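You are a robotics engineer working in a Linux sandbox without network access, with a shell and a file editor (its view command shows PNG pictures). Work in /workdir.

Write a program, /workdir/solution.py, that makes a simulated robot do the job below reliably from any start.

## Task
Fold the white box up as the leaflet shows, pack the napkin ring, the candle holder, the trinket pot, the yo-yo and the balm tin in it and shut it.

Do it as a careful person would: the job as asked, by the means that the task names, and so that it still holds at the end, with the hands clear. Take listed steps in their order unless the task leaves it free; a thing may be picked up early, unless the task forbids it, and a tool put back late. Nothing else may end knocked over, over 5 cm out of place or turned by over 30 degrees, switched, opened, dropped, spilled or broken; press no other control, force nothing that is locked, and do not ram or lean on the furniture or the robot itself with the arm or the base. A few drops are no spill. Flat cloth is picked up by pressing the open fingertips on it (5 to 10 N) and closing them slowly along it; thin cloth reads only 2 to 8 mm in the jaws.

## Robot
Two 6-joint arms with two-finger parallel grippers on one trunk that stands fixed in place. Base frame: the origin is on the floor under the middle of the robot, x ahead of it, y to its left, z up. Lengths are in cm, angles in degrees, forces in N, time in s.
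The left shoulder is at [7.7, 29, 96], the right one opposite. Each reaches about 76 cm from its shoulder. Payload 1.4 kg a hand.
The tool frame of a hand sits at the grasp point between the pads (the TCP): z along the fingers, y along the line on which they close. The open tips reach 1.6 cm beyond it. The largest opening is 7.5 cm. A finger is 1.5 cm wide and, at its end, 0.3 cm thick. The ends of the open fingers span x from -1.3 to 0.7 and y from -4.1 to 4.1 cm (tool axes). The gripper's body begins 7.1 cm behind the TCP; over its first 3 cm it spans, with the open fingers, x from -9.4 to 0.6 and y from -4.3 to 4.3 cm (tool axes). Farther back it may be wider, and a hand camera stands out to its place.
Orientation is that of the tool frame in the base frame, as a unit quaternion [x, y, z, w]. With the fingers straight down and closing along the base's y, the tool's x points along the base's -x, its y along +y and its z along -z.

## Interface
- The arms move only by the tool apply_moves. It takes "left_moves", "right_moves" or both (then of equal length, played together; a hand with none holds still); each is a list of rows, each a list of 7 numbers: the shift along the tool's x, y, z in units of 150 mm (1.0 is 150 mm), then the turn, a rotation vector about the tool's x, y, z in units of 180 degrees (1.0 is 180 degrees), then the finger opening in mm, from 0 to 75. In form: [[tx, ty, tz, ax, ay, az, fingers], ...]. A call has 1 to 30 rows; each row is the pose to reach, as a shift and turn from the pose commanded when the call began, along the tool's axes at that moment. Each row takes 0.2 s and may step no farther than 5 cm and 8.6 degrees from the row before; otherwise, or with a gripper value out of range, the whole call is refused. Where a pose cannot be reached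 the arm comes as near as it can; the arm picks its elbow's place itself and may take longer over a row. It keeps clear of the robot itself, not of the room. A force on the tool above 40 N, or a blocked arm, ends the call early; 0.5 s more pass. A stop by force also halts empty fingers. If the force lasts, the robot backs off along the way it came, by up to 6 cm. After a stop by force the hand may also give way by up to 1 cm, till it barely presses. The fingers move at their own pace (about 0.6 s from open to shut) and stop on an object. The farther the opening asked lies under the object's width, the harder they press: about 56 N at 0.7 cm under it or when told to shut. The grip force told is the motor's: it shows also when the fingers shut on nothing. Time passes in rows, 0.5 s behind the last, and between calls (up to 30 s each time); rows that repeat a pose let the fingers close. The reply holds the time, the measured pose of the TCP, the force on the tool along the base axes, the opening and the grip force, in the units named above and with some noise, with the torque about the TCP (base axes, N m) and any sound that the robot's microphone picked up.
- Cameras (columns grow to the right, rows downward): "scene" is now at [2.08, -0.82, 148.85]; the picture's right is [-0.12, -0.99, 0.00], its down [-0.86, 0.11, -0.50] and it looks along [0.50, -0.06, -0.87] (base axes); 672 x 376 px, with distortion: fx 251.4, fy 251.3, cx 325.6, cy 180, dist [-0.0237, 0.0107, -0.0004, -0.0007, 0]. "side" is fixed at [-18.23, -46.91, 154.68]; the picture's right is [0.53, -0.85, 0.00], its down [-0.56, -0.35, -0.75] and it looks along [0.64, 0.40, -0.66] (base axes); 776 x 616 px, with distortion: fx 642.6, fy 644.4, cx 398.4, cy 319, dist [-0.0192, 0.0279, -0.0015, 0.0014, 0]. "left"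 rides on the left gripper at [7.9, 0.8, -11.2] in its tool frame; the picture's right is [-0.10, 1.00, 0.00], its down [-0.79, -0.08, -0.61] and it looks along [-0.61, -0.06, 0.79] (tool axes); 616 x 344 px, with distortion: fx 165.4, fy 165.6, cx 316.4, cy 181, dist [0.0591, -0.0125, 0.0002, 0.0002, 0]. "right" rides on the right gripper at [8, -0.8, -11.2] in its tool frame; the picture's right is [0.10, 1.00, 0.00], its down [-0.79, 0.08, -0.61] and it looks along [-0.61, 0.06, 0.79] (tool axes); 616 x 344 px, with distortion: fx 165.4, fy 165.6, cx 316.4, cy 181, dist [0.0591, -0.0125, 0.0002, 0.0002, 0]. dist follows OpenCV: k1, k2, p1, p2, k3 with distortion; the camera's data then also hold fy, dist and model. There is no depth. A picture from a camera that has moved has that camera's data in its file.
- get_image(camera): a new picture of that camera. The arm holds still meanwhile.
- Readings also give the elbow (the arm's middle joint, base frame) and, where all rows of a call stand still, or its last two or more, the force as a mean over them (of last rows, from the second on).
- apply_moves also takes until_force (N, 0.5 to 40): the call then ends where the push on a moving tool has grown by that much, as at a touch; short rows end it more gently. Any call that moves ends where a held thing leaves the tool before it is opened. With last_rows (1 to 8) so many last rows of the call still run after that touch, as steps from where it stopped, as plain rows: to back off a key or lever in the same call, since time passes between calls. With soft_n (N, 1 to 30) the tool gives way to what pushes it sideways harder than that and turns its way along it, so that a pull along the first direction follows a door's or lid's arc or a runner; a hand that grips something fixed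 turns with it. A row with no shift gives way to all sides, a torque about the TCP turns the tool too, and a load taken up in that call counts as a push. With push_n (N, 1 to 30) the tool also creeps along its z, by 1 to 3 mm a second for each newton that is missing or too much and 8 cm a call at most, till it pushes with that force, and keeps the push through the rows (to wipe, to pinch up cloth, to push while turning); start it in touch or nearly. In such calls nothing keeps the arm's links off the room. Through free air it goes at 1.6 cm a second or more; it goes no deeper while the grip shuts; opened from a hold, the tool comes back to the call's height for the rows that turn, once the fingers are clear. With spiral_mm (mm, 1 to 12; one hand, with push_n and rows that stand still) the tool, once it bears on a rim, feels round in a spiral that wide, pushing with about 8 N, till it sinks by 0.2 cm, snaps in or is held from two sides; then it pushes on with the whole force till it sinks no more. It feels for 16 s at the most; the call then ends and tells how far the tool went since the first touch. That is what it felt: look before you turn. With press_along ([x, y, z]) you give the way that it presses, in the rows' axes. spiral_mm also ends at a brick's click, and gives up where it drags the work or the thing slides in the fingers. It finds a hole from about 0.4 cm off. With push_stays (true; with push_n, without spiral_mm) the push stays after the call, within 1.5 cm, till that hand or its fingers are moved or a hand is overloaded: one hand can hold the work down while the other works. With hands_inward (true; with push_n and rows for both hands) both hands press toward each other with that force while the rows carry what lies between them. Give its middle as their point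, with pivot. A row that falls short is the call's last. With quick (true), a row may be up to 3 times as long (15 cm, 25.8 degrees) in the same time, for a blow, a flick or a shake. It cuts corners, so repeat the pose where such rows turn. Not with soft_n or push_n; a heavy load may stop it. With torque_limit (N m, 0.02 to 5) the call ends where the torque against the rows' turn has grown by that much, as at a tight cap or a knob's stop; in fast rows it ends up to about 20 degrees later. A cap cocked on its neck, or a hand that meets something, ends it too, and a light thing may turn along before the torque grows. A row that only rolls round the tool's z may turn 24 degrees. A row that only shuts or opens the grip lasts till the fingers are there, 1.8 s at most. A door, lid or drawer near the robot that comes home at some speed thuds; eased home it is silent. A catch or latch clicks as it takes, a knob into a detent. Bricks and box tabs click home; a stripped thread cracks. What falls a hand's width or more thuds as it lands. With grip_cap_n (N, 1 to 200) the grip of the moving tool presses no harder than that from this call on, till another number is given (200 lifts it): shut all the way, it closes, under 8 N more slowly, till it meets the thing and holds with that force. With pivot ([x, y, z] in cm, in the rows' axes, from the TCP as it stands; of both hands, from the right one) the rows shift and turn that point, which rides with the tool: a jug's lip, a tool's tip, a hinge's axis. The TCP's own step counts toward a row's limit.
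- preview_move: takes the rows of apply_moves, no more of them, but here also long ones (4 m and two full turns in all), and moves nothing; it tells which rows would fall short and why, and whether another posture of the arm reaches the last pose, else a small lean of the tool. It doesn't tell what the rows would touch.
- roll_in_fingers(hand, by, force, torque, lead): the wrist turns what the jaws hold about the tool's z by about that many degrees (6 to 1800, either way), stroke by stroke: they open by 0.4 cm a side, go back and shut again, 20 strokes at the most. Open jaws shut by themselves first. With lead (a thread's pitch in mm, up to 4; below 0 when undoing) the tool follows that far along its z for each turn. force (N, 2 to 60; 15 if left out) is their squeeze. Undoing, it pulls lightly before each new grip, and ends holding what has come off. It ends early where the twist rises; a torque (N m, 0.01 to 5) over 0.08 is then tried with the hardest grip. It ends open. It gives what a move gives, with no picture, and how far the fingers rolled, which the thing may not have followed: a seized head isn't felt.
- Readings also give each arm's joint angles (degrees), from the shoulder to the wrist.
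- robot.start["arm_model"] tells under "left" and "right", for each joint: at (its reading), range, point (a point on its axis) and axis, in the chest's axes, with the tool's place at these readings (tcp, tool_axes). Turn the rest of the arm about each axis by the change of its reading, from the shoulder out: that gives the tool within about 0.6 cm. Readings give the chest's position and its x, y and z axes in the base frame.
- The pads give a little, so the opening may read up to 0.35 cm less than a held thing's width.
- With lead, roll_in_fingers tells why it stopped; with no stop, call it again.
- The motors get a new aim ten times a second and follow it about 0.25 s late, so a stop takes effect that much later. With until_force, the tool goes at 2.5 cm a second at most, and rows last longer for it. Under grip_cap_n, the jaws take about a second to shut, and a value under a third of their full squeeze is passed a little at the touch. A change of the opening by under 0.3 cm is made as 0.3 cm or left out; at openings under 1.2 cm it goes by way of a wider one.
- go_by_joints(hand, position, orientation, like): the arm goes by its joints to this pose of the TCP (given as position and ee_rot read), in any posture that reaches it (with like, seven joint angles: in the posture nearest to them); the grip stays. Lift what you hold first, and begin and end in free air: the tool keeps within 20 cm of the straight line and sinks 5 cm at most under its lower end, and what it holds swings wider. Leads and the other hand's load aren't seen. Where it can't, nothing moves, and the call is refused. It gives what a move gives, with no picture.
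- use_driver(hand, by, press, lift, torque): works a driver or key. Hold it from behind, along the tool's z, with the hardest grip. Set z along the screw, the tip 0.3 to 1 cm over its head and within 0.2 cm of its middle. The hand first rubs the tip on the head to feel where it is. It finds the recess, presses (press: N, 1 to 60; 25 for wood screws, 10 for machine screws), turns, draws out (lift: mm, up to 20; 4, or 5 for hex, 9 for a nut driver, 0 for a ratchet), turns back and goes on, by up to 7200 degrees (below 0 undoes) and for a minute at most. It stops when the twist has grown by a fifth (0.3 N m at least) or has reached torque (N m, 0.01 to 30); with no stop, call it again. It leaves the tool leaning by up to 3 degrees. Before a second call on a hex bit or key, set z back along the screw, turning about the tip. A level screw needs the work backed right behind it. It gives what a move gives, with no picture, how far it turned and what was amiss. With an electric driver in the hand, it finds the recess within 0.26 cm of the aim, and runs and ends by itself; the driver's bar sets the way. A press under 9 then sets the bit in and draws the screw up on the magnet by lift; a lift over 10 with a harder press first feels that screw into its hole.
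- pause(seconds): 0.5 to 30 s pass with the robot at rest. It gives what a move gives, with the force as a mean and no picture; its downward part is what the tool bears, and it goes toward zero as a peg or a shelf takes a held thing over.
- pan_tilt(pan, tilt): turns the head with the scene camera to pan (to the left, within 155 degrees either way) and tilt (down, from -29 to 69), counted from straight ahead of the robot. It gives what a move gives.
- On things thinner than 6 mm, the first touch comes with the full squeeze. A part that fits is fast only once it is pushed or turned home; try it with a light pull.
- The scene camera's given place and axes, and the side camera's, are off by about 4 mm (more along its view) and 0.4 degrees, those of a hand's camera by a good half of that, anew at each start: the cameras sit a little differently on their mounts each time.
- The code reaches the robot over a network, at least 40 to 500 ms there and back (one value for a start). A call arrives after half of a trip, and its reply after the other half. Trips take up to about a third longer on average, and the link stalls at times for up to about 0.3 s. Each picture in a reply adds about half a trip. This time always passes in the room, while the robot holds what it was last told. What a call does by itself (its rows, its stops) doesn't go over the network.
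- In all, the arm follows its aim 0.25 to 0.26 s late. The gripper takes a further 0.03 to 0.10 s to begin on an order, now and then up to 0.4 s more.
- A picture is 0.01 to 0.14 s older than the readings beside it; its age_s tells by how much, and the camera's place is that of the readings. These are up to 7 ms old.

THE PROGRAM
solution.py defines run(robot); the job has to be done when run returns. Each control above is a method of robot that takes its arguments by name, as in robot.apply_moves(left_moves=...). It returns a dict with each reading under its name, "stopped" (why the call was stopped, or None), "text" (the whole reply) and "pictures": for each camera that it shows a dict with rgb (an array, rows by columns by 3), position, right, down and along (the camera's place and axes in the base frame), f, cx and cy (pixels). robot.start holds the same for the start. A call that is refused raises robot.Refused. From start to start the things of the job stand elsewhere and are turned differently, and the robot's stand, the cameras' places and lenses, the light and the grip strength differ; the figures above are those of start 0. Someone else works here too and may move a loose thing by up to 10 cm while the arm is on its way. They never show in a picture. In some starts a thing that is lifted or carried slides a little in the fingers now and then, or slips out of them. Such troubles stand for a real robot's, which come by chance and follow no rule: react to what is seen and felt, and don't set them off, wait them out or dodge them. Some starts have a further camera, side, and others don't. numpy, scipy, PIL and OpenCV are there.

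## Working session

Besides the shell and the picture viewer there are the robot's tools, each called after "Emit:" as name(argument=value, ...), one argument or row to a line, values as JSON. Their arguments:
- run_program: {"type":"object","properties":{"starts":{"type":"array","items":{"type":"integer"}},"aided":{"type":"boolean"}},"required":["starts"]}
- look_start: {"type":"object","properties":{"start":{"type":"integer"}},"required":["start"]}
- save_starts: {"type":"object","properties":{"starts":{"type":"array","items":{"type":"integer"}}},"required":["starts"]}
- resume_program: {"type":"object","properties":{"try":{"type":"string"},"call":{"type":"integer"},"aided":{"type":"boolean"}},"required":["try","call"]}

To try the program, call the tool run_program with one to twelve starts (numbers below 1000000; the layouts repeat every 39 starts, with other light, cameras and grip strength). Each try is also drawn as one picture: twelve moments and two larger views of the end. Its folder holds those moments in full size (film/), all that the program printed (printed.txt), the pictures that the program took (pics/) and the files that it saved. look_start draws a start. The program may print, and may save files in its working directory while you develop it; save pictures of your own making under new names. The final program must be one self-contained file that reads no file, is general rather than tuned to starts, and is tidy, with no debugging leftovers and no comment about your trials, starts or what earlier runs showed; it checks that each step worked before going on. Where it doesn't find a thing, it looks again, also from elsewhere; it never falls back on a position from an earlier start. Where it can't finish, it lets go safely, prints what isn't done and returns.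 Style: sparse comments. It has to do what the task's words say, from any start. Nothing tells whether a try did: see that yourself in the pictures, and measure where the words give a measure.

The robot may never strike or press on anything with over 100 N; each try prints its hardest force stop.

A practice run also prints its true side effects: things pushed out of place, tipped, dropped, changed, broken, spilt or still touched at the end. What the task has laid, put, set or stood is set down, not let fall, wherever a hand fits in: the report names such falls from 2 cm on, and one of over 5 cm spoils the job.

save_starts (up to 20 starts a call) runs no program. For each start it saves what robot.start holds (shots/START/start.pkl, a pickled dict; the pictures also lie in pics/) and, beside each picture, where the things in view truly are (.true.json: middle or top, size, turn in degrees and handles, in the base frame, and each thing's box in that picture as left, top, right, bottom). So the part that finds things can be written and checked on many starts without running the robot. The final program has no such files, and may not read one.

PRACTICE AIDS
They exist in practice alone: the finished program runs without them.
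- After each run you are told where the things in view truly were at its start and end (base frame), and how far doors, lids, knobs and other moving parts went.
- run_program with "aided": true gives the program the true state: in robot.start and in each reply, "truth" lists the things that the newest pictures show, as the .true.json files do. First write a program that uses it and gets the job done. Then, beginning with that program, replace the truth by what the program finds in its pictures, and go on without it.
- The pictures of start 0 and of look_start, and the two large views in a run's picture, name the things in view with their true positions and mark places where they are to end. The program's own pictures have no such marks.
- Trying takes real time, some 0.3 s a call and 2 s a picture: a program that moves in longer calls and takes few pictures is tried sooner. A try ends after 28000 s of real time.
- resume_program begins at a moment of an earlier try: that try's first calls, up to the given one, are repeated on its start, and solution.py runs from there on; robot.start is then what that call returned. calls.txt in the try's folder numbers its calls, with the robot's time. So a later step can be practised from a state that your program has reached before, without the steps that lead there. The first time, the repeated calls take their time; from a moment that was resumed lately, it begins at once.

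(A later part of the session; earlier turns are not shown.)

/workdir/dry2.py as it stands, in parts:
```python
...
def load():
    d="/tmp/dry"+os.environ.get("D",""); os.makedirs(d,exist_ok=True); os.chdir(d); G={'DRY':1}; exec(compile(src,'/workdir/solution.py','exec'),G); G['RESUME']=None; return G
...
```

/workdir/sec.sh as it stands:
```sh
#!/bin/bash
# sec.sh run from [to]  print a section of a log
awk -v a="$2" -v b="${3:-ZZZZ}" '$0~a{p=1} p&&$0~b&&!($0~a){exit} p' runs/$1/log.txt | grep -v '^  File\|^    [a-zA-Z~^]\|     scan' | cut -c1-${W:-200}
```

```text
truly, parts that move: white box left side turns from 90 (shut) to 0 (open) degrees: -0 at the start, -0 to 159.1 on the way, 89 at the end; white box left front ear turns from 90 (shut) to 0 (open) degrees: -0 at the start, -71.6 to 166.9 on the way, 89.6 at the end; white box front wall turns from 90 (shut) to 0 (open) degrees: -0 at the start, -0.3 to 90.5 on the way, 89.5 at the end; white box wall top turns from 90 (shut) to 0 (open) degrees: -0 at the start, -0.4 to 89.7 on the way, 84.1 at the end; white box left back ear turns from 90 (shut) to 0 (open) degrees: 0 at the start, -71.5 to 163 on the way, 89.6 at the end; white box inner wall turns from 90 (shut) to 0 (open) degrees: -0 at the start, -0 to 134.1 on the way, 95.1 at the end; white box back wall turns from 90 (shut) to 0 (open) degrees: -0 at the start, -0.2 to 90.5 on the way, 87.6 at the end; white box right side turns from 90 (shut) to 0 (open) degrees: -0 at the start, -0 to 158.8 on the way, 89.4 at the end
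The box is folded, packed and shut.

start 33: the program ran to its end; ended at 1464 s after 740 calls; force stops 0; side effects: none; picture: runs/071_start33/film.png
truly, at the start (base frame, cm): white box middle [47.7, 28.8, 74.1], turned 16.0 degrees; napkin ring middle [37.1, -8.3, 75.0], turned -68.0 degrees; white box inside top [47.7, 29.0, 74.3], turned 16.0 degrees; candle holder middle [34.0, -19.9, 75.0], turned -108.0 degrees; trinket pot middle [33.1, 16.2, 75.1], turned -138.0 degrees; yo-yo middle [51.3, -13.6, 75.1], turned 142.0 degrees; balm tin middle [45.2, -2.7, 74.9], turned 86.0 degrees; white box left front ear middle [40.8, 15.9, 74.1], turned to -0.0 degrees (shut 90.0, open 0.0); white box left side middle [37.9, 26.0, 74.1], turned to -0.0 degrees (shut 90.0, open 0.0); white box front wall middle [50.6, 18.8, 74.1], turned to -0.0 degrees (shut 90.0, open 0.0); white box wall top middle [51.4, 16.0, 74.1], turned to -0.0 degrees (shut 90.0, open 0.0); white box left back ear middle [35.1, 36.1, 74.1], turned to 0.0 degrees (shut 90.0, open 0.0); white box inner wall middle [52.2, 13.2, 74.1], turned to -0.0 degrees (shut 90.0, open 0.0); white box back wall middle [44.9, 38.9, 74.1], turned to -0.0 degrees (shut 90.0, open 0.0); white box right front ear middle [60.4, 21.5, 74.1], turned to -0.0 degrees (shut 90.0, open 0.0); white box left lid wing middle [33.3, 46.3, 74.1], turned to 0.0 degrees (shut 90.0, open 0.0)
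truly, at the end (base frame, cm): white box middle [38.7, -3.1, 74.1], turned -2.0 degrees; napkin ring middle [34.7, -6.5, 75.3], turned -5.0 degrees; white box inside top [38.7, -2.9, 74.3], turned -2.0 degrees; candle holder middle [42.4, -6.4, 75.3], turned -44.0 degrees; trinket pot middle [38.2, -1.9, 75.4], turned -97.0 degrees; yo-yo middle [35.3, 1.9, 75.4], turned -148.0 degrees; balm tin middle [42.5, 1.7, 75.2], turned 139.0 degrees; white box wall top middle [38.4, -10.7, 79.3], turned to 81.9 degrees (shut 90.0, open 0.0); white box left front ear middle [33.7, -10.5, 76.7], turned to 89.6 degrees (shut 90.0, open 0.0); white box front wall middle [38.4, -11.0, 76.7], turned to 89.6 degrees (shut 90.0, open 0.0); white box inner wall middle [38.5, -10.3, 76.8], turned to 98.5 degrees (shut 90.0, open 0.0); white box lid flap middle [38.5, -9.9, 77.2], turned to 86.1 degrees (shut 90.0, open 0.0)
truly, parts that move: white box left front ear turns from 90 (shut) to 0 (open) degrees: -0 at the start, -70.2 to 164 on the way, 89.6 at the end; white box left side turns from 90 (shut) to 0 (open) degrees: -0 at the start, -0 to 158.6 on the way, 89 at the end; white box front wall turns from 90 (shut) to 0 (open) degrees: -0 at the start, -0.3 to 90.5 on the way, 89.6 at the end; white box wall top turns from 90 (shut) to 0 (open) degrees: -0 at the start, -0.6 to 87.7 on the way, 81.9 at the end; white box left back ear turns from 90 (shut) to 0 (open) degrees: 0 at the start, -70.2 to 163.7 on the way, 89.5 at the end; white box inner wall turns from 90 (shut) to 0 (open) degrees: -0 at the start, -0 to 132.9 on the way, 98.5 at the end; white box back wall turns from 90 (shut) to 0 (open) degrees: -0 at the start, -0.2 to 90.5 on the way, 87.5 at the end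; white box right front ear turns from 90 (shut) to 0 (open) degrees: -0 at the start, -74.2 to 165.6 on the way, 89.6 at the end
The box is folded, packed and shut.

start 34: the program ran to its end; ended at 258 s after 149 calls; force stops 0; side effects: none; picture: runs/071_start34/film.png
truly, at the start (base frame, cm): white box middle [44.3, 30.8, 74.1], turned -1.0 degrees; napkin ring middle [28.8, -3.5, 75.0], turned -80.0 degrees; white box inside top [44.3, 31.0, 74.3], turned -1.0 degrees; candle holder middle [41.5, 3.2, 75.0], turned 162.0 degrees; trinket pot middle [43.5, -12.8, 75.1], turned -63.0 degrees; yo-yo middle [54.7, -2.9, 75.1], turned 76.0 degrees; balm tin middle [57.2, 7.7, 74.9], turned 5.0 degrees; white box left front ear middle [33.8, 20.5, 74.1], turned to -0.0 degrees (shut 90.0, open 0.0); white box left side middle [34.1, 31.0, 74.1], turned to -0.0 degrees (shut 90.0, open 0.0); white box wall top middle [43.9, 17.4, 74.1], turned to -0.0 degrees (shut 90.0, open 0.0); white box front wall middle [44.0, 20.3, 74.1], turned to -0.0 degrees (shut 90.0, open 0.0); white box inner wall middle [43.9, 14.6, 74.1], turned to -0.0 degrees (shut 90.0, open 0.0); white box left back ear middle [34.3, 41.5, 74.1], turned to 0.0 degrees (shut 90.0, open 0.0); white box right front ear middle [54.2, 20.0, 74.1], turned to -0.0 degrees (shut 90.0, open 0.0); white box back wall middle [44.5, 41.3, 74.1], turned to -0.0 degrees (shut 90.0, open 0.0); white box right side middle [54.5, 30.5, 74.1], turned to -0.0 degrees (shut 90.0, open 0.0)
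truly, at the end (base frame, cm): white box middle [44.3, 30.8, 74.1], turned -1.0 degrees; napkin ring middle [28.6, -6.7, 75.0], turned -54.0 degrees; white box inside top [44.3, 31.0, 74.3], turned -1.0 degrees; candle holder middle [39.1, -5.7, 75.0], turned 155.0 degrees; trinket pot middle [43.5, -12.8, 75.1], turned -63.0 degrees; yo-yo middle [51.0, -5.7, 75.1], turned 75.0 degrees; balm tin middle [58.5, 8.5, 74.9], turned -11.0 degrees; white box right front ear middle [54.2, 20.0, 74.1], turned to -0.0 degrees (shut 90.0, open 0.0); white box inner wall middle [43.9, 14.6, 74.1], turned to -0.0 degrees (shut 90.0, open 0.0); white box wall top middle [43.9, 17.4, 74.1], turned to -0.0 degrees (shut 90.0, open 0.0); white box front wall middle [44.0, 20.3, 74.1], turned to -0.0 degrees (shut 90.0, open 0.0); white box right side middle [54.5, 30.5, 74.1], turned to -0.0 degrees (shut 90.0, open 0.0); leaflet middle [77.1, 26.4, 87.3], turned -100.0 degrees; white box left back ear middle [34.3, 41.5, 74.1], turned to 0.0 degrees (shut 90.0, open 0.0); white box left lid wing middle [35.6, 51.8, 74.1], turned to 0.0 degrees (shut 90.0, open 0.0); white box left front ear middle [33.8, 20.5, 74.1], turned to -0.0 degrees (shut 90.0, open 0.0)
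truly, parts that move: white box left front ear turns from 90 (shut) to 0 (open) degrees: -0 at the start, -0 to -0 on the way, -0 at the end; white box left side turns from 90 (shut) to 0 (open) degrees: -0 at the start, -0 to -0 on the way, -0 at the end; white box wall top turns from 90 (shut) to 0 (open) degrees: -0 at the start, -0 to -0 on the way, -0 at the end; white box front wall turns from 90 (shut) to 0 (open) degrees: -0 at the start, -0 to -0 on the way, -0 at the end; white box inner wall turns from 90 (shut) to 0 (open) degrees: -0 at the start, -0 to -0 on the way, -0 at the end; white box left back ear turns from 90 (shut) to 0 (open) degrees: 0 at the start, 0 to 0 on the way, 0 at the end; white box right front ear turns from 90 (shut) to 0 (open) degrees: -0 at the start, -0 to -0 on the way, -0 at the end; white box back wall turns from 90 (shut) to 0 (open) degrees: -0 at the start, -0 to -0 on the way, -0 at the end
CRASH

start 35: the program ran to its end; ended at 1110 s after 675 calls; force stops 1, the hardest at 40 N; side effects: none; picture: runs/071_start35/film.png
truly, at the start (base frame, cm): white box middle [41.3, 25.8, 74.1], turned -33.0 degrees; napkin ring middle [41.4, -11.1, 75.0], turned -156.0 degrees; white box inside top [41.4, 25.9, 74.3], turned -33.0 degrees; candle holder middle [45.5, 0.9, 75.0], turned 63.0 degrees; trinket pot middle [32.8, -0.2, 75.1], turned 132.0 degrees; yo-yo middle [31.9, -14.7, 75.1], turned -158.0 degrees; balm tin middle [41.6, -24.9, 74.9], turned -171.0 degrees; white box front wall middle [35.6, 17.0, 74.1], turned to -0.0 degrees (shut 90.0, open 0.0); white box wall top middle [34.0, 14.6, 74.1], turned to -0.0 degrees (shut 90.0, open 0.0); white box inner wall middle [32.4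, 12.2, 74.1], turned to -0.0 degrees (shut 90.0, open 0.0); white box right front ear middle [44.1, 11.4, 74.1], turned to -0.0 degrees (shut 90.0, open 0.0); white box left front ear middle [27.0, 22.6, 74.1], turned to -0.0 degrees (shut 90.0, open 0.0); white box right side middle [49.9, 20.2, 74.1], turned to -0.0 degrees (shut 90.0, open 0.0); white box left side middle [32.8, 31.4, 74.1], turned to -0.0 degrees (shut 90.0, open 0.0); white box back wall middle [47.0, 34.5, 74.1], turned to -0.0 degrees (shut 90.0, open 0.0); white box right back ear middle [55.6, 28.9, 74.1], turned to 0.0 degrees (shut 90.0, open 0.0)
truly, at the end (base frame, cm): white box middle [38.6, -2.3, 74.1], turned -2.0 degrees; napkin ring middle [34.7, -5.4, 75.3], turned -100.0 degrees; white box inside top [38.6, -2.1, 74.3], turned -2.0 degrees; candle holder middle [42.2, -5.6, 75.3], turned 113.0 degrees; trinket pot middle [38.1, -1.2, 75.4], turned 172.0 degrees; yo-yo middle [35.1, 2.5, 75.4], turned -116.0 degrees; balm tin middle [42.5, 2.6, 75.2], turned -93.0 degrees; white box wall top middle [38.3, -9.9, 79.3], turned to 84.6 degrees (shut 90.0, open 0.0); white box left front ear middle [33.6, -9.7, 76.7], turned to 89.6 degrees (shut 90.0, open 0.0); white box front wall middle [38.3, -10.2, 76.7], turned to 89.5 degrees (shut 90.0, open 0.0); white box inner wall middle [38.3, -9.5, 76.8], turned to 94.5 degrees (shut 90.0, open 0.0); white box lid flap middle [38.3, -9.2, 76.9], turned to 89.3 degrees (shut 90.0, open 0.0)
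truly, parts that move: white box front wall turns from 90 (shut) to 0 (open) degrees: -0 at the start, -0.2 to 90.5 on the way, 89.5 at the end; white box wall top turns from 90 (shut) to 0 (open) degrees: -0 at the start, -0.3 to 89.9 on the way, 84.6 at the end; white box inner wall turns from 90 (shut) to 0 (open) degrees: -0 at the start, -0 to 126.8 on the way, 94.5 at the end; white box right front ear turns from 90 (shut) to 0 (open) degrees: -0 at the start, -72.2 to 166.3 on the way, 89.6 at the end; white box left front ear turns from 90 (shut) to 0 (open) degrees: -0 at the start, -62 to 165.7 on the way, 89.6 at the end; white box right side turns from 90 (shut) to 0 (open) degrees: -0 at the start, -0 to 159.3 on the way, 89.1 at the end; white box left side turns from 90 (shut) to 0 (open) degrees: -0 at the start, -0 to 156.1 on the way, 89 at the end; white box back wall turns from 90 (shut) to 0 (open) degrees: -0 at the start, -0.2 to 90.5 on the way, 90.1 at the end
The box is folded, packed and shut.

start 37: the program ran to its end; ended at 1144 s after 637 calls; force stops 0; side effects: none; picture: runs/071_start37/film.png
truly, at the start (base frame, cm): white box middle [47.1, 13.8, 74.1], turned 4.0 degrees; napkin ring middle [47.2, -18.6, 75.0], turned -72.0 degrees; white box inside top [47.1, 14.0, 74.3], turned 4.0 degrees; candle holder middle [35.7, -10.3, 75.0], turned 65.0 degrees; trinket pot middle [29.6, -0.3, 75.1], turned 148.0 degrees; yo-yo middle [37.6, -20.2, 75.1], turned 51.0 degrees; balm tin middle [57.6, -13.5, 74.9], turned 134.0 degrees; white box left side middle [36.9, 13.2, 74.1], turned to -0.0 degrees (shut 90.0, open 0.0); white box left front ear middle [37.6, 2.7, 74.1], turned to -0.0 degrees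 (shut 90.0, open 0.0); white box left back ear middle [36.2, 23.6, 74.1], turned to 0.0 degrees (shut 90.0, open 0.0); white box front wall middle [47.8, 3.4, 74.1], turned to -0.0 degrees (shut 90.0, open 0.0); white box back wall middle [46.4, 24.3, 74.1], turned to -0.0 degrees (shut 90.0, open 0.0); white box inner wall middle [48.1, -2.3, 74.1], turned to -0.0 degrees (shut 90.0, open 0.0); white box wall top middle [48.0, 0.5, 74.1], turned to -0.0 degrees (shut 90.0, open 0.0); white box left lid wing middle [36.6, 34.0, 74.1], turned to 0.0 degrees (shut 90.0, open 0.0); white box right side middle [57.3, 14.5, 74.1], turned to -0.0 degrees (shut 90.0, open 0.0)
truly, at the end (base frame, cm): white box middle [39.4, -1.9, 74.1], turned -1.0 degrees; napkin ring middle [35.5, -5.4, 75.3], turned 4.0 degrees; white box inside top [39.4, -1.7, 74.3], turned -1.0 degrees; candle holder middle [43.2, -5.4, 75.3], turned 119.0 degrees; trinket pot middle [39.1, -1.2, 75.4], turned -176.0 degrees; yo-yo middle [35.9, 3.0, 75.4], turned 120.0 degrees; balm tin middle [42.9, 3.1, 75.2], turned -148.0 degrees; white box wall top middle [39.3, -9.5, 79.3], turned to 86.0 degrees (shut 90.0, open 0.0); white box left front ear middle [34.5, -9.4, 76.7], turned to 89.6 degrees (shut 90.0, open 0.0); white box front wall middle [39.3, -9.8, 76.7], turned to 89.5 degrees (shut 90.0, open 0.0); white box inner wall middle [39.3, -9.2, 76.8], turned to 94.5 degrees (shut 90.0, open 0.0); white box lid flap middle [39.3, -8.7, 77.0], turned to 85.3 degrees (shut 90.0, open 0.0)
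truly, parts that move: white box left side turns from 90 (shut) to 0 (open) degrees: -0 at the start, -0 to 157.7 on the way, 89.4 at the end; white box left front ear turns from 90 (shut) to 0 (open) degrees: -0 at the start, -67.4 to 165.4 on the way, 89.6 at the end; white box left back ear turns from 90 (shut) to 0 (open) degrees: 0 at the start, -67.4 to 163.3 on the way, 89.6 at the end; white box front wall turns from 90 (shut) to 0 (open) degrees: -0 at the start, -0.3 to 90.5 on the way, 89.5 at the end; white box back wall turns from 90 (shut) to 0 (open) degrees: -0 at the start, -0.2 to 90.5 on the way, 87.6 at the end; white box inner wall turns from 90 (shut) to 0 (open) degrees: -0 at the start, -0 to 130.2 on the way, 94.5 at the end; white box wall top turns from 90 (shut) to 0 (open) degrees: -0 at the start, -0.5 to 90.7 on the way, 86 at the end; white box left lid wing turns from 90 (shut) to 0 (open) degrees: 0 at the start, 0 to 172 on the way, 93.3 at the end
The box is folded, packed and shut.

start 38: the program ran to its end; ended at 962 s after 613 calls; force stops 0; side effects: none; picture: runs/071_start38/film.png
truly, at the start (base frame, cm): white box middle [35.4, 17.9, 74.1], turned -13.0 degrees; napkin ring middle [64.8, -15.3, 75.0], turned 121.0 degrees; white box inside top [35.5, 18.0, 74.3], turned -13.0 degrees; candle holder middle [37.0, -22.6, 75.0], turned 107.0 degrees; trinket pot middle [41.1, -13.1, 75.1], turned 47.0 degrees; yo-yo middle [54.4, -7.4, 75.1], turned -173.0 degrees; balm tin middle [49.5, -22.1, 74.9], turned 66.0 degrees; white box front wall middle [33.0, 7.7, 74.1], turned to -0.0 degrees (shut 90.0, open 0.0); white box wall top middle [32.4, 4.8, 74.1], turned to -0.0 degrees (shut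 90.0, open 0.0); white box left front ear middle [23.1, 10.0, 74.1], turned to -0.0 degrees (shut 90.0, open 0.0); white box inner wall middle [31.7, 2.1, 74.1], turned to -0.0 degrees (shut 90.0, open 0.0); white box left side middle [25.5, 20.2, 74.1], turned to -0.0 degrees (shut 90.0, open 0.0); white box right front ear middle [42.9, 5.3, 74.1], turned to -0.0 degrees (shut 90.0, open 0.0); white box right side middle [45.4, 15.5, 74.1], turned to -0.0 degrees (shut 90.0, open 0.0); white box back wall middle [37.9, 28.0, 74.1], turned to -0.0 degrees (shut 90.0, open 0.0); white box left back ear middle [27.9, 30.3, 74.1], turned to 0.0 degrees (shut 90.0, open 0.0)
truly, at the end (base frame, cm): white box middle [40.1, -1.8, 74.1], turned 0.0 degrees; napkin ring middle [36.2, -5.3, 75.3], turned -172.0 degrees; white box inside top [40.1, -1.6, 74.3], turned 0.0 degrees; candle holder middle [44.0, -5.3, 75.3], turned 179.0 degrees; trinket pot middle [39.8, -1.2, 75.4], turned 112.0 degrees; yo-yo middle [36.3, 2.6, 75.4], turned -110.0 degrees; balm tin middle [43.5, 2.9, 75.2], turned 146.0 degrees; white box wall top middle [40.1, -9.4, 79.3], turned to 86.3 degrees (shut 90.0, open 0.0); white box left front ear middle [35.4, -9.4, 76.7], turned to 89.6 degrees (shut 90.0, open 0.0); white box front wall middle [40.1, -9.8, 76.7], turned to 89.4 degrees (shut 90.0, open 0.0); white box inner wall middle [40.1, -9.0, 76.8], turned to 92.8 degrees (shut 90.0, open 0.0); white box lid flap middle [40.1, -8.6, 76.8], turned to 85.9 degrees (shut 90.0, open 0.0)
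truly, parts that move: white box front wall turns from 90 (shut) to 0 (open) degrees: -0 at the start, -0.4 to 90.5 on the way, 89.4 at the end; white box wall top turns from 90 (shut) to 0 (open) degrees: -0 at the start, -1 to 92 on the way, 86.3 at the end; white box left front ear turns from 90 (shut) to 0 (open) degrees: -0 at the start, -67.4 to 166.3 on the way, 89.6 at the end; white box inner wall turns from 90 (shut) to 0 (open) degrees: -0 at the start, -0 to 125.3 on the way, 92.8 at the end; white box left side turns from 90 (shut) to 0 (open) degrees: -0 at the start, -0 to 158.2 on the way, 89.2 at the end; white box right front ear turns from 90 (shut) to 0 (open) degrees: -0 at the start, -74.9 to 166 on the way, 89.6 at the end; white box right side turns from 90 (shut) to 0 (open) degrees: -0 at the start, -0 to 160.1 on the way, 89.6 at the end; white box back wall turns from 90 (shut) to 0 (open) degrees: -0 at the start, -0.2 to 90.5 on the way, 88.2 at the end
The box is folded, packed and shut.
```

```bash
cd /workdir; for s in 25 26 27 28 29 30 31 33 35 37 38; do echo "--- $s"; grep -E 'FAILED|!!|Error' runs/071_start$s/log.txt | grep -v 'held thing left' | cut -c1-200; done; W=200 ./sec.sh 071_start34 '== survey' | cut -c1-200 | head -90
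```

```text
--- 25
  FAILED Moved('the napkin ring is not in the fingers')
  FAILED Failed('the lid does not stay shut')
--- 26
  !! stopped in row 2 (left hand): the force on the tool passed its limit at 40 N (the readings are from after the stop); the commanded pose is now the measured one
  FAILED Blocked('stopped in row 2 (left hand): the force on the tool passed its limit at 40 N (the readings are from after the stop); the commanded pose is now the measured one')
--- 27
  FAILED Moved('the balm tin has slipped out')
--- 28
  FAILED Moved('the balm tin is not in the fingers')
--- 29
  FAILED Moved('the yo-yo is not in the fingers')
  FAILED Failed('the lid does not stay shut')
--- 30
--- 31
--- 33
  FAILED Moved('the napkin ring is not in the fingers')
--- 35
  !! stopped in row 6 (left hand): the force on the tool passed its limit at 40 N (the readings are from after the stop); the commanded pose is now the measured one
  FAILED Blocked('stopped in row 6 (left hand): the force on the tool passed its limit at 40 N (the readings are from after the stop); the commanded pose is now the measured one')
--- 37
  FAILED Failed('the lid does not stay shut')
--- 38
== survey #0 t=0 real=0
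  find 1.0 [45.07 30.74 74.  ] -1.3
  sight scene 1.0 278 [0.33 0.45 0.45 0.29 0.28 0.16]
     misfit before [-0.5  -0.3  -3.34  0.62  2.93  0.66] rms 0.29
== learn left #4 t=6 real=10
   #7 look s 0.99/197 moved 0.03 [44.22 30.86] -1.4 err [-0.08  0.06] -0.4
  sight left 1.0 243 [0.08 0.13 0.07 0.19 0.17 0.05]
     misfit before [  4.63 -12.11  -0.27 -13.51   0.45  -9.62] rms 0.21
   #10 look s 1.00/205 moved 0.02 [44.08 30.69] -1.4 err [-0.22 -0.11] -0.4
  sight left 0.97 194 [0.06 0.06 0.1  0.14 0.19 0.07]
     misfit before [ 2.91 -0.35  1.71  3.13 -3.14  1.9 ] rms 0.48
   #13 look s 1.00/228 moved 0.01 [43.83 31.06] -1.4 err [-0.47  0.26] -0.4
  sight left 0.99 148 [0.16 0.26 0.1  0.19 0.35 0.13]
     misfit before [-6.55 -0.1   0.04  0.81  1.08  2.52] rms 0.7
   #16 look s 1.00/219 moved 0.02 [43.94 31.03] -1.4 err [-0.36  0.23] -0.4
  sight left 0.98 184 [0.04 0.09 0.05 0.14 0.11 0.05]
     misfit before [-0.8   1.1   0.72 -2.04  1.12 -0.37] rms 0.73
== learn right #18 t=27 real=36
   #21 look s 0.98/199 moved 0.04 [43.94 30.91] -1.4 err [-0.36  0.11] -0.4
  sight right 1.0 280 [0.05 0.05 0.11 0.12 0.12 0.08]
     misfit before [-25.46  38.18  40.7   37.33 -31.23  -3.62] rms 0.7
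   #24 look s 1.00/234 moved 0.04 [44.17 31.32] -1.2 err [-0.13  0.52] -0.2
  sight right 1.0 245 [0.08 0.05 0.08 0.12 0.16 0.11]
     misfit before [ -0.39  -7.15   6.82  14.17 -10.01  -0.22] rms 0.71
   #27 look s 1.00/261 moved 0.04 [44.36 31.86] -0.1 err [0.06 1.06] 0.9
  sight right 1.0 275 [0.07 0.06 0.12 0.13 0.17 0.08]
     misfit before [-2.66 -4.57 -2.3   2.56 -2.49 -2.06] rms 0.73
   #30 look s 1.00/229 moved 0.08 [44.35 32.18] 0.5 err [0.05 1.38] 1.5
  sight right 0.99 166 [0.12 0.08 0.12 0.17 0.27 0.14]
     misfit before [-2.67 -2.85 -2.69 -0.05  0.14  0.15] rms 0.71
   #34 scene balm tin [58.32  9.84 74.  ] 0.92 err [1.12 2.14] in box [ 13.3  -22.87   0.8 ] tilt 0
   #34 scene yo-yo [55.9  -0.84 74.  ] 0.93 err [1.2  2.06] in box [ 10.99 -33.51   1.  ] tilt 0
   #34 scene candle holder [42.98  4.92 74.  ] 0.62 err [1.48 1.72] in box [ -2.32 -27.64   0.9 ] tilt 0
   #34 scene napkin ring [30.   -2.34 74.  ] 0.77 err [1.2  1.16] in box [-14.9  -34.57   0.9 ] tilt 0
   #34 scene trinket pot [ 44.82 -11.    74.  ] 0.91 err [1.32 1.8 ] in box [ -0.04 -43.61   1.  ] tilt 0
== pick napkin ring right 49 22 #34 t=52 real=66
   #36 right napkin ring [29.88 -2.94 74.  ] 0.59 err [1.08 0.56] in box [-14.9  -34.57   0.9 ] tilt 0
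     gripped | r [-14.99 -35.12   0.92] e[-0.05  0.14 -0.08] F[0.0, -0.2, -0.5] w4.46 13.3 
== shift napkin ring to [30. -6.] #39 t=65 real=77
     carry | r [-14.98 -36.83   4.18] e[-0.08 -0.04 -0.02] F[2.5, 2.4, -2.8] w4.46 12.9 
     carry | r [-14.86 -38.4    4.22] e[-0.   -0.08  0.02] F[2.8, 3.1, -2.1] w4.46 12.9 
     carry | r [-14.87 -38.35   2.12] e[-0.01 -0.03  0.02] F[0.4, 1.0, 2.7] w4.46 13.0 
   #43 down napkin ring [30. -6. 74.] 0.00 err [1.5 0.6] in box [-15.14 -37.67   1.  ] tilt 0
== pick yo-yo right 30 32 #46 t=76 real=90
   #48 right yo-yo [56.5  -1.04 74.  ] 0.75 err [1.8  1.86] in box [ 10.99 -33.51   1.  ] tilt 0
     gripped | r [ 11.47 -33.73   0.79] e[-0.24 -0.03 -0.31] F[1.2, 1.7, 1.3] w4.9 15.6 
== shift yo-yo to [52.5 -4. ] #51 t=86 real=101
     carry | r [  9.54 -35.12   4.04] e[-0.14  0.03 -0.26] F[6.1, 2.5, -2.3] w4.9 15.7 
     carry | r [  7.68 -36.72   4.14] e[ 0.01 -0.11 -0.16] F[6.1, 3.2, -1.6] w4.9 15.0 
     carry | r [  7.66 -36.72   2.34] e[-0.   -0.12  0.14] F[-1.1, -0.5, 1.6] w4.9 15.6 
   #55 down yo-yo [52.5 -4.  74. ] 0.00 err [1.5 1.7] in box [  7.34 -36.38   1.5 ] tilt 0
== pick candle holder right 43 22 #58 t=97 real=114
   #60 right candle holder [42.78  4.64 74.  ] 0.74 err [1.28 1.44] in box [ -2.32 -27.64   0.9 ] tilt 0
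     gripped | r [ -1.98 -27.79   0.95] e[-0.03  0.05 -0.15] F[-5.1, -4.1, 1.2] w5.31 11.4 
== shift candle holder to [40.5 -4.5] #63 t=106 real=121
     carry | r [ -3.25 -32.37   4.14] e[-0.1   0.03 -0.16] F[3.9, 3.8, -2.9] w5.31 11.2 
     carry | r [ -4.46 -37.02   4.27] e[-0.12 -0.06 -0.03] F[4.6, 2.9, -2.2] w5.31 11.4 
     carry | r [ -4.44 -36.97   2.2 ] e[-0.1  -0.01 -0.  ] F[-0.8, -0.2, 2.0] w5.31 11.6 
   #67 down candle holder [40.5 -4.5 74. ] 0.00 err [1.4 1.2] in box [ -4.56 -36.59   1.3 ] tilt 0
== pick balm tin right 37 47 #70 t=118 real=133
   #72 right balm tin [57.    8.84 74.  ] 0.87 err [-0.2   1.14] in box [ 13.3  -22.87   0.8 ] tilt 0
   #74 right balm tin [59.   10.44 74.  ] 0.90 err [1.8  2.74] in box [ 13.3  -22.87   0.8 ] tilt 0
  FAILED Moved('the balm tin has moved')
   #81 look s 1.00/276 moved 0.04 [44.36 32.5 ] 0.6 err [0.06 1.7 ] 1.6
   #82 scene balm tin [58.32  9.84 74.  ] 0.91 err [1.12 2.14] in box [ 13.3  -22.87   0.8 ] tilt 0
   #82 scene yo-yo [52.32 -3.74 74.  ] 0.93 err [1.32 1.96] in box [  7.34 -36.38   1.  ] tilt 0
   #82 scene candle holder [40.82 -4.16 74.  ] 0.73 err [1.72 1.54] in box [ -4.56 -36.59   0.9 ] tilt 0
   #82 scene napkin ring [29.92 -5.5  74.  ] 0.76 err [1.32 1.2 ] in box [-15.04 -37.77   0.9 ] tilt 0
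   #82 scene trinket pot [ 44.82 -11.08  74.  ] 0.87 err [1.32 1.72] in box [ -0.04 -43.61   1.  ] tilt 0
== pick balm tin right 37 47 #82 t=133 real=150
   #84 right balm tin [57.08  8.84 74.  ] 0.86 err [-0.12  1.14] in box [ 13.3  -22.87   0.8 ] tilt 0
   #86 right balm tin [59.24 10.44 74.  ] 0.87 err [2.04 2.74] in box [ 13.3  -22.87   0.8 ] tilt 0
  FAILED Moved('the balm tin has moved')
   #93 look s 1.00/276 moved 0.00 [44.36 32.5 ] 0.6 err [0.06 1.7 ] 1.6
   #94 scene balm tin [58.32  9.84 74.  ] 0.91 err [1.12 2.14] in box [ 13.3  -22.87   0.8 ] tilt 0
   #94 scene yo-yo [52.32 -3.74 74.  ] 0.93 err [1.32 1.96] in box [  7.34 -36.38   1.  ] tilt 0
   #94 scene candle holder [40.74 -4.16 74.  ] 0.72 err [1.64 1.54] in box [ -4.56 -36.59   0.9 ] tilt 0
   #94 scene napkin ring [29.92 -5.5  74.  ] 0.75 err [1.32 1.2 ] in box [-15.04 -37.77   0.9 ] tilt 0
   #94 scene trinket pot [ 44.82 -11.    74.  ] 0.87 err [1.32 1.8 ] in box [ -0.04 -43.61   1.  ] tilt 0
== pick balm tin right 37 47 #94 t=154 real=171
   #96 right balm tin [56.84  8.76 74.  ] 0.89 err [-0.36  1.06] in box [ 13.3  -22.87   0.8 ] tilt 0
   #98 right balm tin [58.92 10.52 74.  ] 0.90 err [1.72 2.82] in box [ 13.3  -22.87   0.8 ] tilt 0
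  FAILED Moved('the balm tin has moved')
   #105 look s 1.00/276 moved 0.00 [44.36 32.5 ] 0.6 err [0.06 1.7 ] 1.6
   #106 scene balm tin [58.32  9.84 74.  ] 0.92 err [1.12 2.14] in box [ 13.3  -22.87   0.8 ] tilt 0
   #106 scene yo-yo [52.32 -3.74 74.  ] 0.94 err [1.32 1.96] in box [  7.34 -36.38   1.  ] tilt 0
   #106 scene candle holder [40.74 -4.16 74.  ] 0.73 err [1.64 1.54] in box [ -4.56 -36.59   0.9 ] tilt 0
   #106 scene napkin ring [29.92 -5.5  74.  ] 0.75 err [1.32 1.2 ] in box [-15.04 -37.77   0.9 ] tilt 0
   #106 scene trinket pot [ 44.82 -11.08  74.  ] 0.87 err [1.32 1.72] in box [ -0.04 -43.61   1.  ] tilt 0
== pick balm tin right 37 47 #106 t=174 real=193
```

```bash
cd /workdir && cat src/50_rig.py; sed -n 1,75p src/60_hands.py; python3 - <<'EOF'
import pickle,numpy as np
t=pickle.load(open('runs/071_start34/tape.pkl','rb'))
for n in range(70,76):
    name,kw,r=t[n]; print(n,name,r['right_position'],r['right_ee_rot'],r['right_joint angles'],r['stopped'],r['right_wrist_force'],[k for k in r if 'reach' in k])
EOF
```

```text
class Rig:
    """The robot with both arms and its cameras, and what it knows of the box."""

    def __init__(self, robot):
        self.robot, self.last, self.heard = robot, robot.start, ''
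        self.left, self.right = self.arms = Arm(self, 'left'), Arm(self, 'right')
        self.box = Box()
        self.head_error, self.sightings, self.box_places, self.views = np.zeros(6), [], [], []

    def call(self, name, **arguments):
        self.last = getattr(self.robot, name)(**arguments)
        self.heard += str(self.last.get('heard') or '')

    def play(self, plans, cap=None, push=None):
        """Run both arms' rows together, in calls and steps that the robot accepts."""
        while any(plans.values()):
            count = max(map(len, plans.values()))
            plans = {arm: rows + (rows or [arm.row])[-1:] * (count - len(rows)) for arm, rows in plans.items()}
            chunk, done = {arm: [] for arm in plans}, []
            while len(done) < 30 and (not done or done[-1] < count):
                k = done[-1] if done else 0
                ends = {arm: (chunk[arm][-1][:6] if done else arm.sent, rows[k]) for arm, rows in plans.items()}
                strides = [abs(row_between(arm.hand, q, row[:6])) for arm, (q, row) in ends.items()]
                n = math.ceil(max(1, *(max(np.linalg.norm(s[:3]) * 15 / 4.6, np.linalg.norm(s[3:]) * 180 / 8.1) for s in strides)))
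                for arm, (q, row) in ends.items():
                    chunk[arm].append(np.r_[q + (row[:6] - q) / n, row[6:]])
                done.append(k + (n == 1))
            moves = {arm.hand + '_moves': [[*row_between(arm.hand, arm.sent, row[:6]).tolist(), float(row[6])] for row in rows]
                     for arm, rows in chunk.items()}
            DEV.chunk = {arm.hand: rows for arm, rows in chunk.items()}  #D
            self.call('apply_moves', **moves, **{key: n for key, n in (('grip_cap_n', cap), ('push_n', push)) if n})
            for arm, rows in chunk.items():
                arm.sent, arm.row = rows[-1][:6], rows[-1]
            why, cap = self.last['stopped'] or next((key for key in self.last if 'out of reach' in key), ''), None
            if why:
                log('  !!', why, *[v for k, v in self.last.items() if 'out of reach' in k])  #D
                for arm in self.arms:
                    arm.sent, arm.adrift = arm.read(), True
                if 'left the tool' not in why:
                    for arm in self.arms:
                        arm.restart()
                    raise Blocked(why)
                # card that springs out of the jaws ends a call as well; go on from that row
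                k = done[min(len(done), max(2, int(why.split('row ')[1].split()[0]))) - 2]
                plans = {arm: plans.get(arm, [])[k:] or [arm.row] for arm in self.arms}
            else:
                plans = {arm: rows[done[-1]:] for arm, rows in plans.items()}

    def camera_pose(self, camera, q, p, R, error):
        """Where a camera truly is that the robot believes to be at p, R."""
        if camera == 'scene':
            return p + error[:3], turned(error[3:]) @ R
        (p0, R0), (p1, R1) = fk(camera, q), fk(camera, q + error[:6])
        return p1 + error[6:9] + R1 @ ((p - p0) @ R0 + error[9:12]), R1 @ turned(error[12:]) @ R0.T @ R

    def view(self, camera):
        picture = self.robot.get_image(camera=camera)['pictures'][camera]
        arm = getattr(self, camera, None)
        u, _, v = np.linalg.svd(np.array([picture[k] for k in ('right', 'down', 'along')]).T)
        told = camera, arm and arm.read(), np.array(picture['position']), u @ v
        p, R = self.camera_pose(*told, arm.error if arm else self.head_error)
        parts = [PLATFORM] + [part for a in self.arms for k, part in enumerate(a.parts()) if a is not arm or k < 4]
        view = View(picture, p, R, (.07, .12) if arm else (.03, .02), parts)
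        view.told = told
        DEV.keep(picture, view, parts)  #D
        return view

    def sight(self, view):
        """Note where this camera is as seen from the flat blank."""
        view, share, count, H = straighten(view, self.box)
        log('  sight', view.told[0], round(share, 2), count, np.sqrt(np.diag(np.linalg.inv(H))[17:]))  #D
        if share < .85 or count < 70:
            return False
        spread = np.linalg.inv(H)[17:, 17:] + np.diag(np.repeat([.06, .12] if view.told[0] != 'scene' else [.01, .01], 3) ** 2)
        self.sightings.append((view.told, self.box.local(view.p), self.box.B.T @ view.R,
                               np.linalg.cholesky(np.linalg.inv(spread)).T, len(self.box_places) - 1))
        self.calibrate()
        return True

    def note_place(self, view):
        self.box_places.append(np.r_[self.box.c[:2], self.box.yaw])
        if not self.sight(view):
            self.box_places.pop()
            raise Failed('I cannot see the box well')

    def calibrate(self):
        """Find the errors of arms and cameras that explain all sightings of the blank."""
        def misfit(x):
            errors, rows = {'left': x[:15], 'right': x[15:30], 'scene': x[30:36]}, [x[:36] / usual]
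            for told, p, R, weight, k in self.sightings:
                *centre, yaw = x[36 + 3 * k:39 + 3 * k]
                B, (p1, R1) = rot(Z, yaw), self.camera_pose(*told, errors[told[0]])
                rows.append(weight @ np.r_[B @ p + [*centre, TABLE] - p1, turn_of(B @ R @ R1.T)])
            return np.concatenate(rows + [(x[36:] - start[36:]) / 20])

        usual = np.r_[np.tile(np.repeat([1.5, 3, .25, .2, .25], 3), 2), np.repeat([.5, .4], 3)]
        start = np.concatenate([self.left.error, self.right.error, self.head_error, *self.box_places])
        x = least_squares(misfit, start, x_scale='jac', ftol=1e-3).x
        x = least_squares(misfit, x, x_scale='jac', ftol=1e-3, loss='soft_l1', f_scale=2).x
        log('     misfit before', misfit(start)[36:][6 * len(self.sightings) - 6:][:6], 'rms', np.sqrt(np.mean(misfit(x)[36:] ** 2)).round(2))  #D
        self.left.error, self.right.error, self.head_error = x[:15], x[15:30], x[30:36]
        self.box_places = list(x[36:].reshape(-1, 3))
        self.box.c[:2], self.box.yaw = x[-3:-1], x[-1]
        for arm in self.arms:
            arm.aim = arm.pose(arm.q)

    def find_box(self, view, area, yaws):
        """Look for the box all over an area; true if one of the best places fits."""
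        tries = []
        for yaw in yaws:
            box = copy.deepcopy(self.box)
            tries.append((search(view, box, area, [yaw]), box))
        fits = []
        for _, box in sorted(tries, key=lambda t: -t[0])[:6]:
            share, count, _ = fit([copy.copy(view)], box, np.r_[2, 2, 5, self.crease_play()], [6, 5, 3, 2, 2])
            fits.append((share * min(1, count / 60), box))
        share, box = max(fits, key=lambda t: t[0])
        log('  find', round(share, 2), box.c, round(box.yaw, 1))  #D
        if share > .65:
            self.box.c, self.box.yaw = box.c, (box.yaw + 180) % 360 - 180
        return share > .65

    def crease_play(self):
        """A pried crease's angle is only reckoned; the others are flat or have been measured."""
        return [6. if 3 < angle < 35 else 2. if abs(angle) > 3 else .2 for angle in map(self.box.a.get, NAMES[1:])]

    def look(self, *cameras, loose=None):
        """Bring the box's place up to date, and measure the loose creases, each within its range."""
        loose = loose or {}
        views = [self.view(camera) for camera in cameras]
        for attempt in range(3):
            box, seen = copy.deepcopy(self.box), [copy.copy(view) for view in views]
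            share, count, H = fit(seen, box, np.r_[1, 1, 2, self.crease_play()], [8, 5, 3, 2], ~moved_by(loose))
            if share > .6 and count > 30 and (np.diag(np.linalg.inv(H))[:3] < [.04, .04, .3]).all():
                break
            log('  poor look', cameras, round(share, 2), count, np.diag(np.linalg.inv(H))[:3])  #D
            if 'scene' not in cameras:
                cameras, views = ('scene', *cameras), [self.view('scene')] + views
            elif not self.find_box(views[cameras.index('scene')], places(*self.box.c[:2], 13, 13, 1), self.box.yaw + np.arange(-42, 43, 6)):
                raise Failed('I cannot see the box')
        else:
            raise Failed('I cannot see the box')
        for k, (name, span) in enumerate(loose.items()):
            box.a[name], support = scan(seen, box, name, *span, moved_by([name]) & ~moved_by(list(loose)[k + 1:]))
            log(f'     scan {name} {box.a[name]:.0f} support {support:.0f}')  #D
        if loose:
            fit(seen, box, np.r_[.2, .2, .5, [2. if abs(box.a[name]) > 3 or name in loose else .2 for name in NAMES[1:]]], [2, 2])
        moved = np.linalg.norm(box.c - self.box.c) + abs(box.yaw - self.box.yaw) / 4
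        self.box.c, self.box.yaw, self.views = box.c, box.yaw, seen
        self.box.a.update({name: box.a[name] for name in loose})
        DEV.looked(cameras, share, count, moved, loose)  #D
        return moved


# ---------------------------------------------------------------- getting about

NOTHING, FLAT = np.zeros(3), X + Y
SQUARE = 1.  # the yaw to begin with: folding turns the blank back a little
LID, MIDDLE = ((0, 17), (4, 17), (-4, 17), (0, 11), (5, 11)), ((0, 5.5), (0, 11), (5, 5), (-5, 5), (0, 17))
OUTLOOKS = {'left': [((38, 6, 16), lean(0)), ((38, 14, 12), roll(-45)), ((38, 14, 10), lean(-85, 30)),
                     ((41, 12, 10), lean(0, 25)), ((34, 10, 10), lean(-72, 44)), ((44, 2, 8), lean(-90))],
            'right': [((36, -12, 14), lean(20, 40)), ((38, -16, 11), lean(88, 40)), ((39, -19, 12), roll(45)),
                      ((41, -9, 10), lean(70, 22)), ((29, -12, 12), lean(25, -33))]}


class Hands(Rig):
    """Moves that every step needs."""

    def above(self, arm, p, R, height):
        """A pose over p, drawn back along the fingers or to the shoulder where reach or room run out."""
        def merit(top):
            q = arm.joints(top, R)
            slack = slack_in_joints(q)
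            return min(1, slack / 10, self.room.gap(arm.parts(q)) / 2 if self.room and slack > 0 else 1)

        def best(way, backs):
            return max((p + (Z - way * [back, back, 0]) * (TABLE + height - p[2]) for back in backs), key=merit)

        top = best(R[:, 2], (0, .4, .8, 1.3))
        return top if merit(top) > 0 else best(unit(p - [6, 30 * SIDE[arm.hand], p[2]]), (.4, -.4, .8, -.8, 1.3)), R

    def rise(self, arm, height=9.):
        if arm.force.any():
            arm.move(force=NOTHING, hold=1)
        if arm.aim[0][2] < TABLE + height - .1:
            arm.go(*self.above(arm, *arm.aim, height), step=2.5)

    def hover(self, arm, p, R, grip=None, height=9.):
        self.rise(arm, min(height, 9))
        arm.swing(*self.above(arm, p, R, height), grip=grip, hold=2)

    def park(self, *arms):
        for arm in arms:
            p = np.array([27, 46 * SIDE[arm.hand], 98.])
            if np.linalg.norm(arm.aim[0] - p) > 3:
                self.rise(arm, 11)
                arm.swing(p, lean(20 * SIDE[arm.hand], 10), step=4)

    def clearance(self, arm, p, R, width, things=(), box=None):
        """The least gap that a hand in this pose leaves, or less than zero if the arm can't take it."""
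        q = arm.joints(p, R)
        if slack_in_joints(q) < 3:
            return -9.
        parts = arm.parts(q, width)
        P = np.concatenate(parts[:6])
        gaps = [self.room.gap(parts) - 1, (box or self.box).distance(P, standing=True).min() - .5]
        for name in things:
            offset = P - self.things[name]
            gaps.append(np.maximum(np.hypot(*offset.T[:2]) - THINGS[name][0], offset[:, 2] - THINGS[name][1]).min())
        return min(gaps)

    def withdraw(self):
        """Let go and draw both hands back, whatever they were at."""
        for arm in self.arms:
            arm.trim, arm.contact = np.zeros(6), TIP
            with contextlib.suppress(Blocked):
                arm.to(arm.aim[0] + Z * .5 * (arm.force[2] < -8), force=NOTHING, hold=1)
                if arm.width > .15:
                    arm.move(grip=min(75, 10 * arm.width + 28), hold=5, cap=200)
        for arm in (self.right, self.left, self.right):
            with contextlib.suppress(Blocked):
                if arm.aim[0][2] < TABLE + 11:
                    arm.to(arm.aim[0] - arm.aim[1][:, 2] * 2 + Z, step=1)
                self.park(arm)
        self.park(*self.arms)

    def learn_arm(self, arm, count):
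        """Look at the flat blank from several sides, to learn how far the arm is from where it reads."""
        DEV.step('learn ' + arm.hand)  #D
70 apply_moves [39.57, -7.41, 83.4] [-0.292, 0.948, 0.049, 0.12] [33.4, 31.5, 0.0, 97.5, 36.3, 88.4, -0.7] None [-0.1, 0.9, -2.0] []
71 apply_moves [57.18, 5.86, 81.39] [-0.282, 0.902, 0.114, 0.305] [34.4, 66.5, 0.0, 45.3, 30.2, 87.9, 0.4] None [2.5, 1.1, 1.1] []Traceback (most recent call last):
  File "<stdin>", line 4, in <module>
KeyError: 'right_position'
```

```bash
cd /workdir && python3 - <<'EOF'
import pickle,numpy as np
t=pickle.load(open('runs/071_start34/tape.pkl','rb'))
for n in range(70,76):
    name,kw,r=t[n]
    if 'right_position' in r: print(n,name,r['right_position'],r['right_ee_rot'],r['right_joint angles'],r['stopped'],r['right_wrist_force'],[k for k in r if 'reach' in k])
    else: p=r['pictures']['right']; print(n,name,p['position'],p['along'],p.get('age_s'),[k for k in r])
EOF
W=200 ./sec.sh 071_start34 '== survey' | cut -c1-200 | tail -42 | head -36; sed -n 75,100p src/60_hands.py; cat vs.py
```

```text
70 apply_moves [39.57, -7.41, 83.4] [-0.292, 0.948, 0.049, 0.12] [33.4, 31.5, 0.0, 97.5, 36.3, 88.4, -0.7] None [-0.1, 0.9, -2.0] []
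71 apply_moves [57.18, 5.86, 81.39] [-0.282, 0.902, 0.114, 0.305] [34.4, 66.5, 0.0, 45.3, 30.2, 87.9, 0.4] None [2.5, 1.1, 1.1] []
72 get_image [46.99 -2.54 85.21] [ 0.749   0.6152 -0.2457] 0.04 ['stopped', 'text', 'taken', 'truth', 'pictures']
73 apply_moves [55.69, 4.76, 80.8] [-0.282, 0.902, 0.114, 0.305] [34.4, 60.5, 0.0, 58.3, 23.2, 87.8, 0.4] None [-2.6, -2.5, -1.5] []
74 get_image [45.65 -3.51 84.75] [ 0.751   0.6164 -0.2368] 0.04 ['stopped', 'text', 'taken', 'truth', 'pictures']
75 apply_moves [55.91, 4.9, 81.08] [-0.282, 0.901, 0.116, 0.309] [34.4, 60.5, 0.0, 58.0, 23.0, 87.8, 0.4] None [0.2, -0.5, -1.3] []
   #118 scene yo-yo [52.32 -3.74 74.  ] 0.93 err [1.32 1.96] in box [  7.34 -36.38   1.  ] tilt 0
   #118 scene candle holder [40.82 -4.16 74.  ] 0.72 err [1.72 1.54] in box [ -4.56 -36.59   0.9 ] tilt 0
   #118 scene napkin ring [29.92 -5.5  74.  ] 0.76 err [1.32 1.2 ] in box [-15.04 -37.77   0.9 ] tilt 0
   #118 scene trinket pot [ 44.82 -11.08  74.  ] 0.88 err [1.32 1.72] in box [ -0.04 -43.61   1.  ] tilt 0
== pick balm tin right 37 47 #118 t=193 real=216
   #120 right balm tin [57.32  9.08 74.  ] 0.89 err [0.12 1.38] in box [ 13.3  -22.87   0.8 ] tilt 0
     gripped | r [ 12.73 -23.52   0.89] e[ 0.03  0.05 -0.01] F[0.5, 0.6, 1.4] w0.0 19.2 
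  FAILED Moved('the balm tin is not in the fingers')
   #130 look s 1.00/276 moved 0.00 [44.36 32.5 ] 0.6 err [0.06 1.7 ] 1.6
   #131 scene balm tin [59.74 10.76 74.  ] 0.91 err [1.24 2.26] in box [ 14.59 -22.05   0.8 ] tilt 0
   #131 scene yo-yo [52.32 -3.74 74.  ] 0.93 err [1.32 1.96] in box [  7.34 -36.38   1.  ] tilt 0
   #131 scene candle holder [40.82 -4.16 74.  ] 0.73 err [1.72 1.54] in box [ -4.56 -36.59   0.9 ] tilt 0
   #131 scene napkin ring [29.92 -5.5  74.  ] 0.74 err [1.32 1.2 ] in box [-15.04 -37.77   0.9 ] tilt 0
   #131 scene trinket pot [ 44.82 -11.    74.  ] 0.85 err [1.32 1.8 ] in box [ -0.04 -43.61   1.  ] tilt 0
== pick balm tin right 37 47 #131 t=221 real=244
   #133 right balm tin [60.18 11.2  74.  ] 0.91 err [1.68 2.7 ] in box [ 14.59 -22.05   0.8 ] tilt 0
  !! stopped in row 4 (right hand): the arm was blocked; the commanded pose is now the measured one
  FAILED Blocked('stopped in row 4 (right hand): the arm was blocked; the commanded pose is now the measured one')
  !! stopped in row 4 (right hand): the arm was blocked; the commanded pose is now the measured one
   #144 look s 1.00/276 moved 0.01 [44.36 32.5 ] 0.6 err [0.06 1.7 ] 1.6
   #145 scene balm tin [59.74 10.74 74.  ] 0.91 err [1.24 2.24] in box [ 14.59 -22.05   0.8 ] tilt 0
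   #145 scene yo-yo [52.32 -3.74 74.  ] 0.94 err [1.32 1.96] in box [  7.34 -36.38   1.  ] tilt 0
   #145 scene candle holder [40.82 -4.16 74.  ] 0.72 err [1.72 1.54] in box [ -4.56 -36.59   0.9 ] tilt 0
   #145 scene napkin ring [29.92 -5.5  74.  ] 0.76 err [1.32 1.2 ] in box [-15.04 -37.77   0.9 ] tilt 0
   #145 scene trinket pot [ 44.82 -11.    74.  ] 0.87 err [1.32 1.8 ] in box [ -0.04 -43.61   1.  ] tilt 0
== pick balm tin right 37 47 #145 t=246 real=266
   #147 right balm tin [60.18 11.26 74.  ] 0.90 err [1.68 2.76] in box [ 14.59 -22.05   0.8 ] tilt 0
  !! stopped in row 4 (right hand): the arm was blocked; the commanded pose is now the measured one
  FAILED Blocked('stopped in row 4 (right hand): the arm was blocked; the commanded pose is now the measured one')
Traceback (most recent call last):
<run_path>.Blocked: stopped in row 4 (right hand): the arm was blocked; the commanded pose is now the measured one

During handling of the above exception, another exception occurred:

        DEV.step('learn ' + arm.hand)  #D
        good = 0
        for (x, y, z), R in OUTLOOKS[arm.hand]:
            p = np.array([x, np.clip(self.box.c[1] + y, -12, 36 if arm is self.left else 10), TABLE + z])
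            if good < count and self.clearance(arm, p, R, 7.5) > 0:
                arm.swing(p, R, grip=75, hold=2)
                view, box = self.view(arm.hand), copy.copy(self.box)
                self.check_box('scene')
                self.box.c, self.box.yaw = box.c, box.yaw
                good += self.sight(view)
        self.park(arm)
        if good < 2:
            raise Failed(f'the {arm.hand} camera does not find the box')

    def check_box(self, *cameras, loose=None):
        self.loose = loose or self.loose
        if self.look(*cameras, loose=loose) > 2:
            raise Moved('the box has moved')

    def handhold(self, way, spots):
        """The room that the left fingertips have to lead the blank through these poses, where they press on it, and how."""
        arm, holds, best = self.left, [], (-99,)
        for (k, at), azimuth, trail in itertools.product(enumerate(spots), (0, -45, 45, -90, 90), (0, 12, -12, 24)):
            path = [box.at(*at, CARD) for box in way]
            ahead = [unit(b - a + X * .01) for a, b in ((path[0], path[1]), (path[-2], path[-1]))]
            R = rot(np.cross(Z, unit(sum(ahead))), trail) @ lean(azimuth)
# dev: load src modules, rebuild views from a run
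import glob,pickle,sys
for f in sorted(glob.glob('/workdir/src/[0-7]*.py')): exec(compile(open(f).read(),f,'exec'))
import tr
from mont import *
np.set_printoptions(precision=2,suppress=True,linewidth=170)
def log(*a): print(*a)
def shots(run):
    tape=pickle.load(open(f'/workdir/runs/{run}/tape.pkl','rb')); S=pickle.load(open(f'/workdir/runs/{run}/shots.pkl','rb')); out=[]
    for s in S:
        cam=s['told'][0]; pic=tape[s['n']][2]['pictures'][cam]
        parts=[PLATFORM]+[part for h,q,e,w in s['arms'] for k,part in enumerate(arm_parts(h,q+e[:6],e[6:9],w)) if h!=cam or k<4]
        v=View(pic,s['p'],s['R'],s['slack'][::3],parts); v.s=s; v.cam=cam; v.told=s['told']; b=Box(); b.c,b.yaw,b.a=s['box']; v.box=b; out.append(v)
    return out
def masked(v):
    im=v.rgb.copy(); im[v.hidden>0]=im[v.hidden>0]*.6+[0,0,70]; return im.clip(0,255).astype(np.uint8)
def draw(v,box,k=2,crop=None):
    im=cv2.resize(masked(v),None,fx=k,fy=k,interpolation=cv2.INTER_CUBIC)
    _,P,uv,n,_=edges_in_view(v,box.frames()); off,h=nearest_steps(v,uv,n,2)
    for p,o,g in zip(uv,off,h): cv2.circle(im,tuple(np.rint((p+.5)*k-.5).astype(int)),1,(0,255,0) if abs(o)<1.2 and g>.07 else (255,0,0),-1)
    if crop:
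        c=v.project(box.at(0,6))[0]*k; x,y=int(np.clip(c[0]-crop[0]/2,0,max(0,im.shape[1]-crop[0]))),int(np.clip(c[1]-crop[1]/2,0,max(0,im.shape[0]-crop[1]))); im=im[y:y+crop[1],x:x+crop[0]]
    return im
def startview(s,cam='scene'):
    S=tr.start(s); pic=S['pictures'].get(cam)
    if pic is None: return None
    q={h:ik(h,np.array(S[h+'_position']),Rot.from_quat(S[h+'_ee_rot']).as_matrix()) for h in SIDE}
    u,_,w=np.linalg.svd(np.array([pic[k] for k in ('right','down','along')]).T)
    return View(pic,np.array(pic['position']),u@w,(.3,.3),[PLATFORM]+[p for h in q for k,p in enumerate(arm_parts(h,q[h],0,7.5)) if h!=cam or k<4])
IT={'napkin ring':(2.3,2.0),'candle holder':(2.7,2.1),'trinket pot':(2.2,2.2),'yo-yo':(2.5,2.2),'balm tin':(2.4,1.9)}
```

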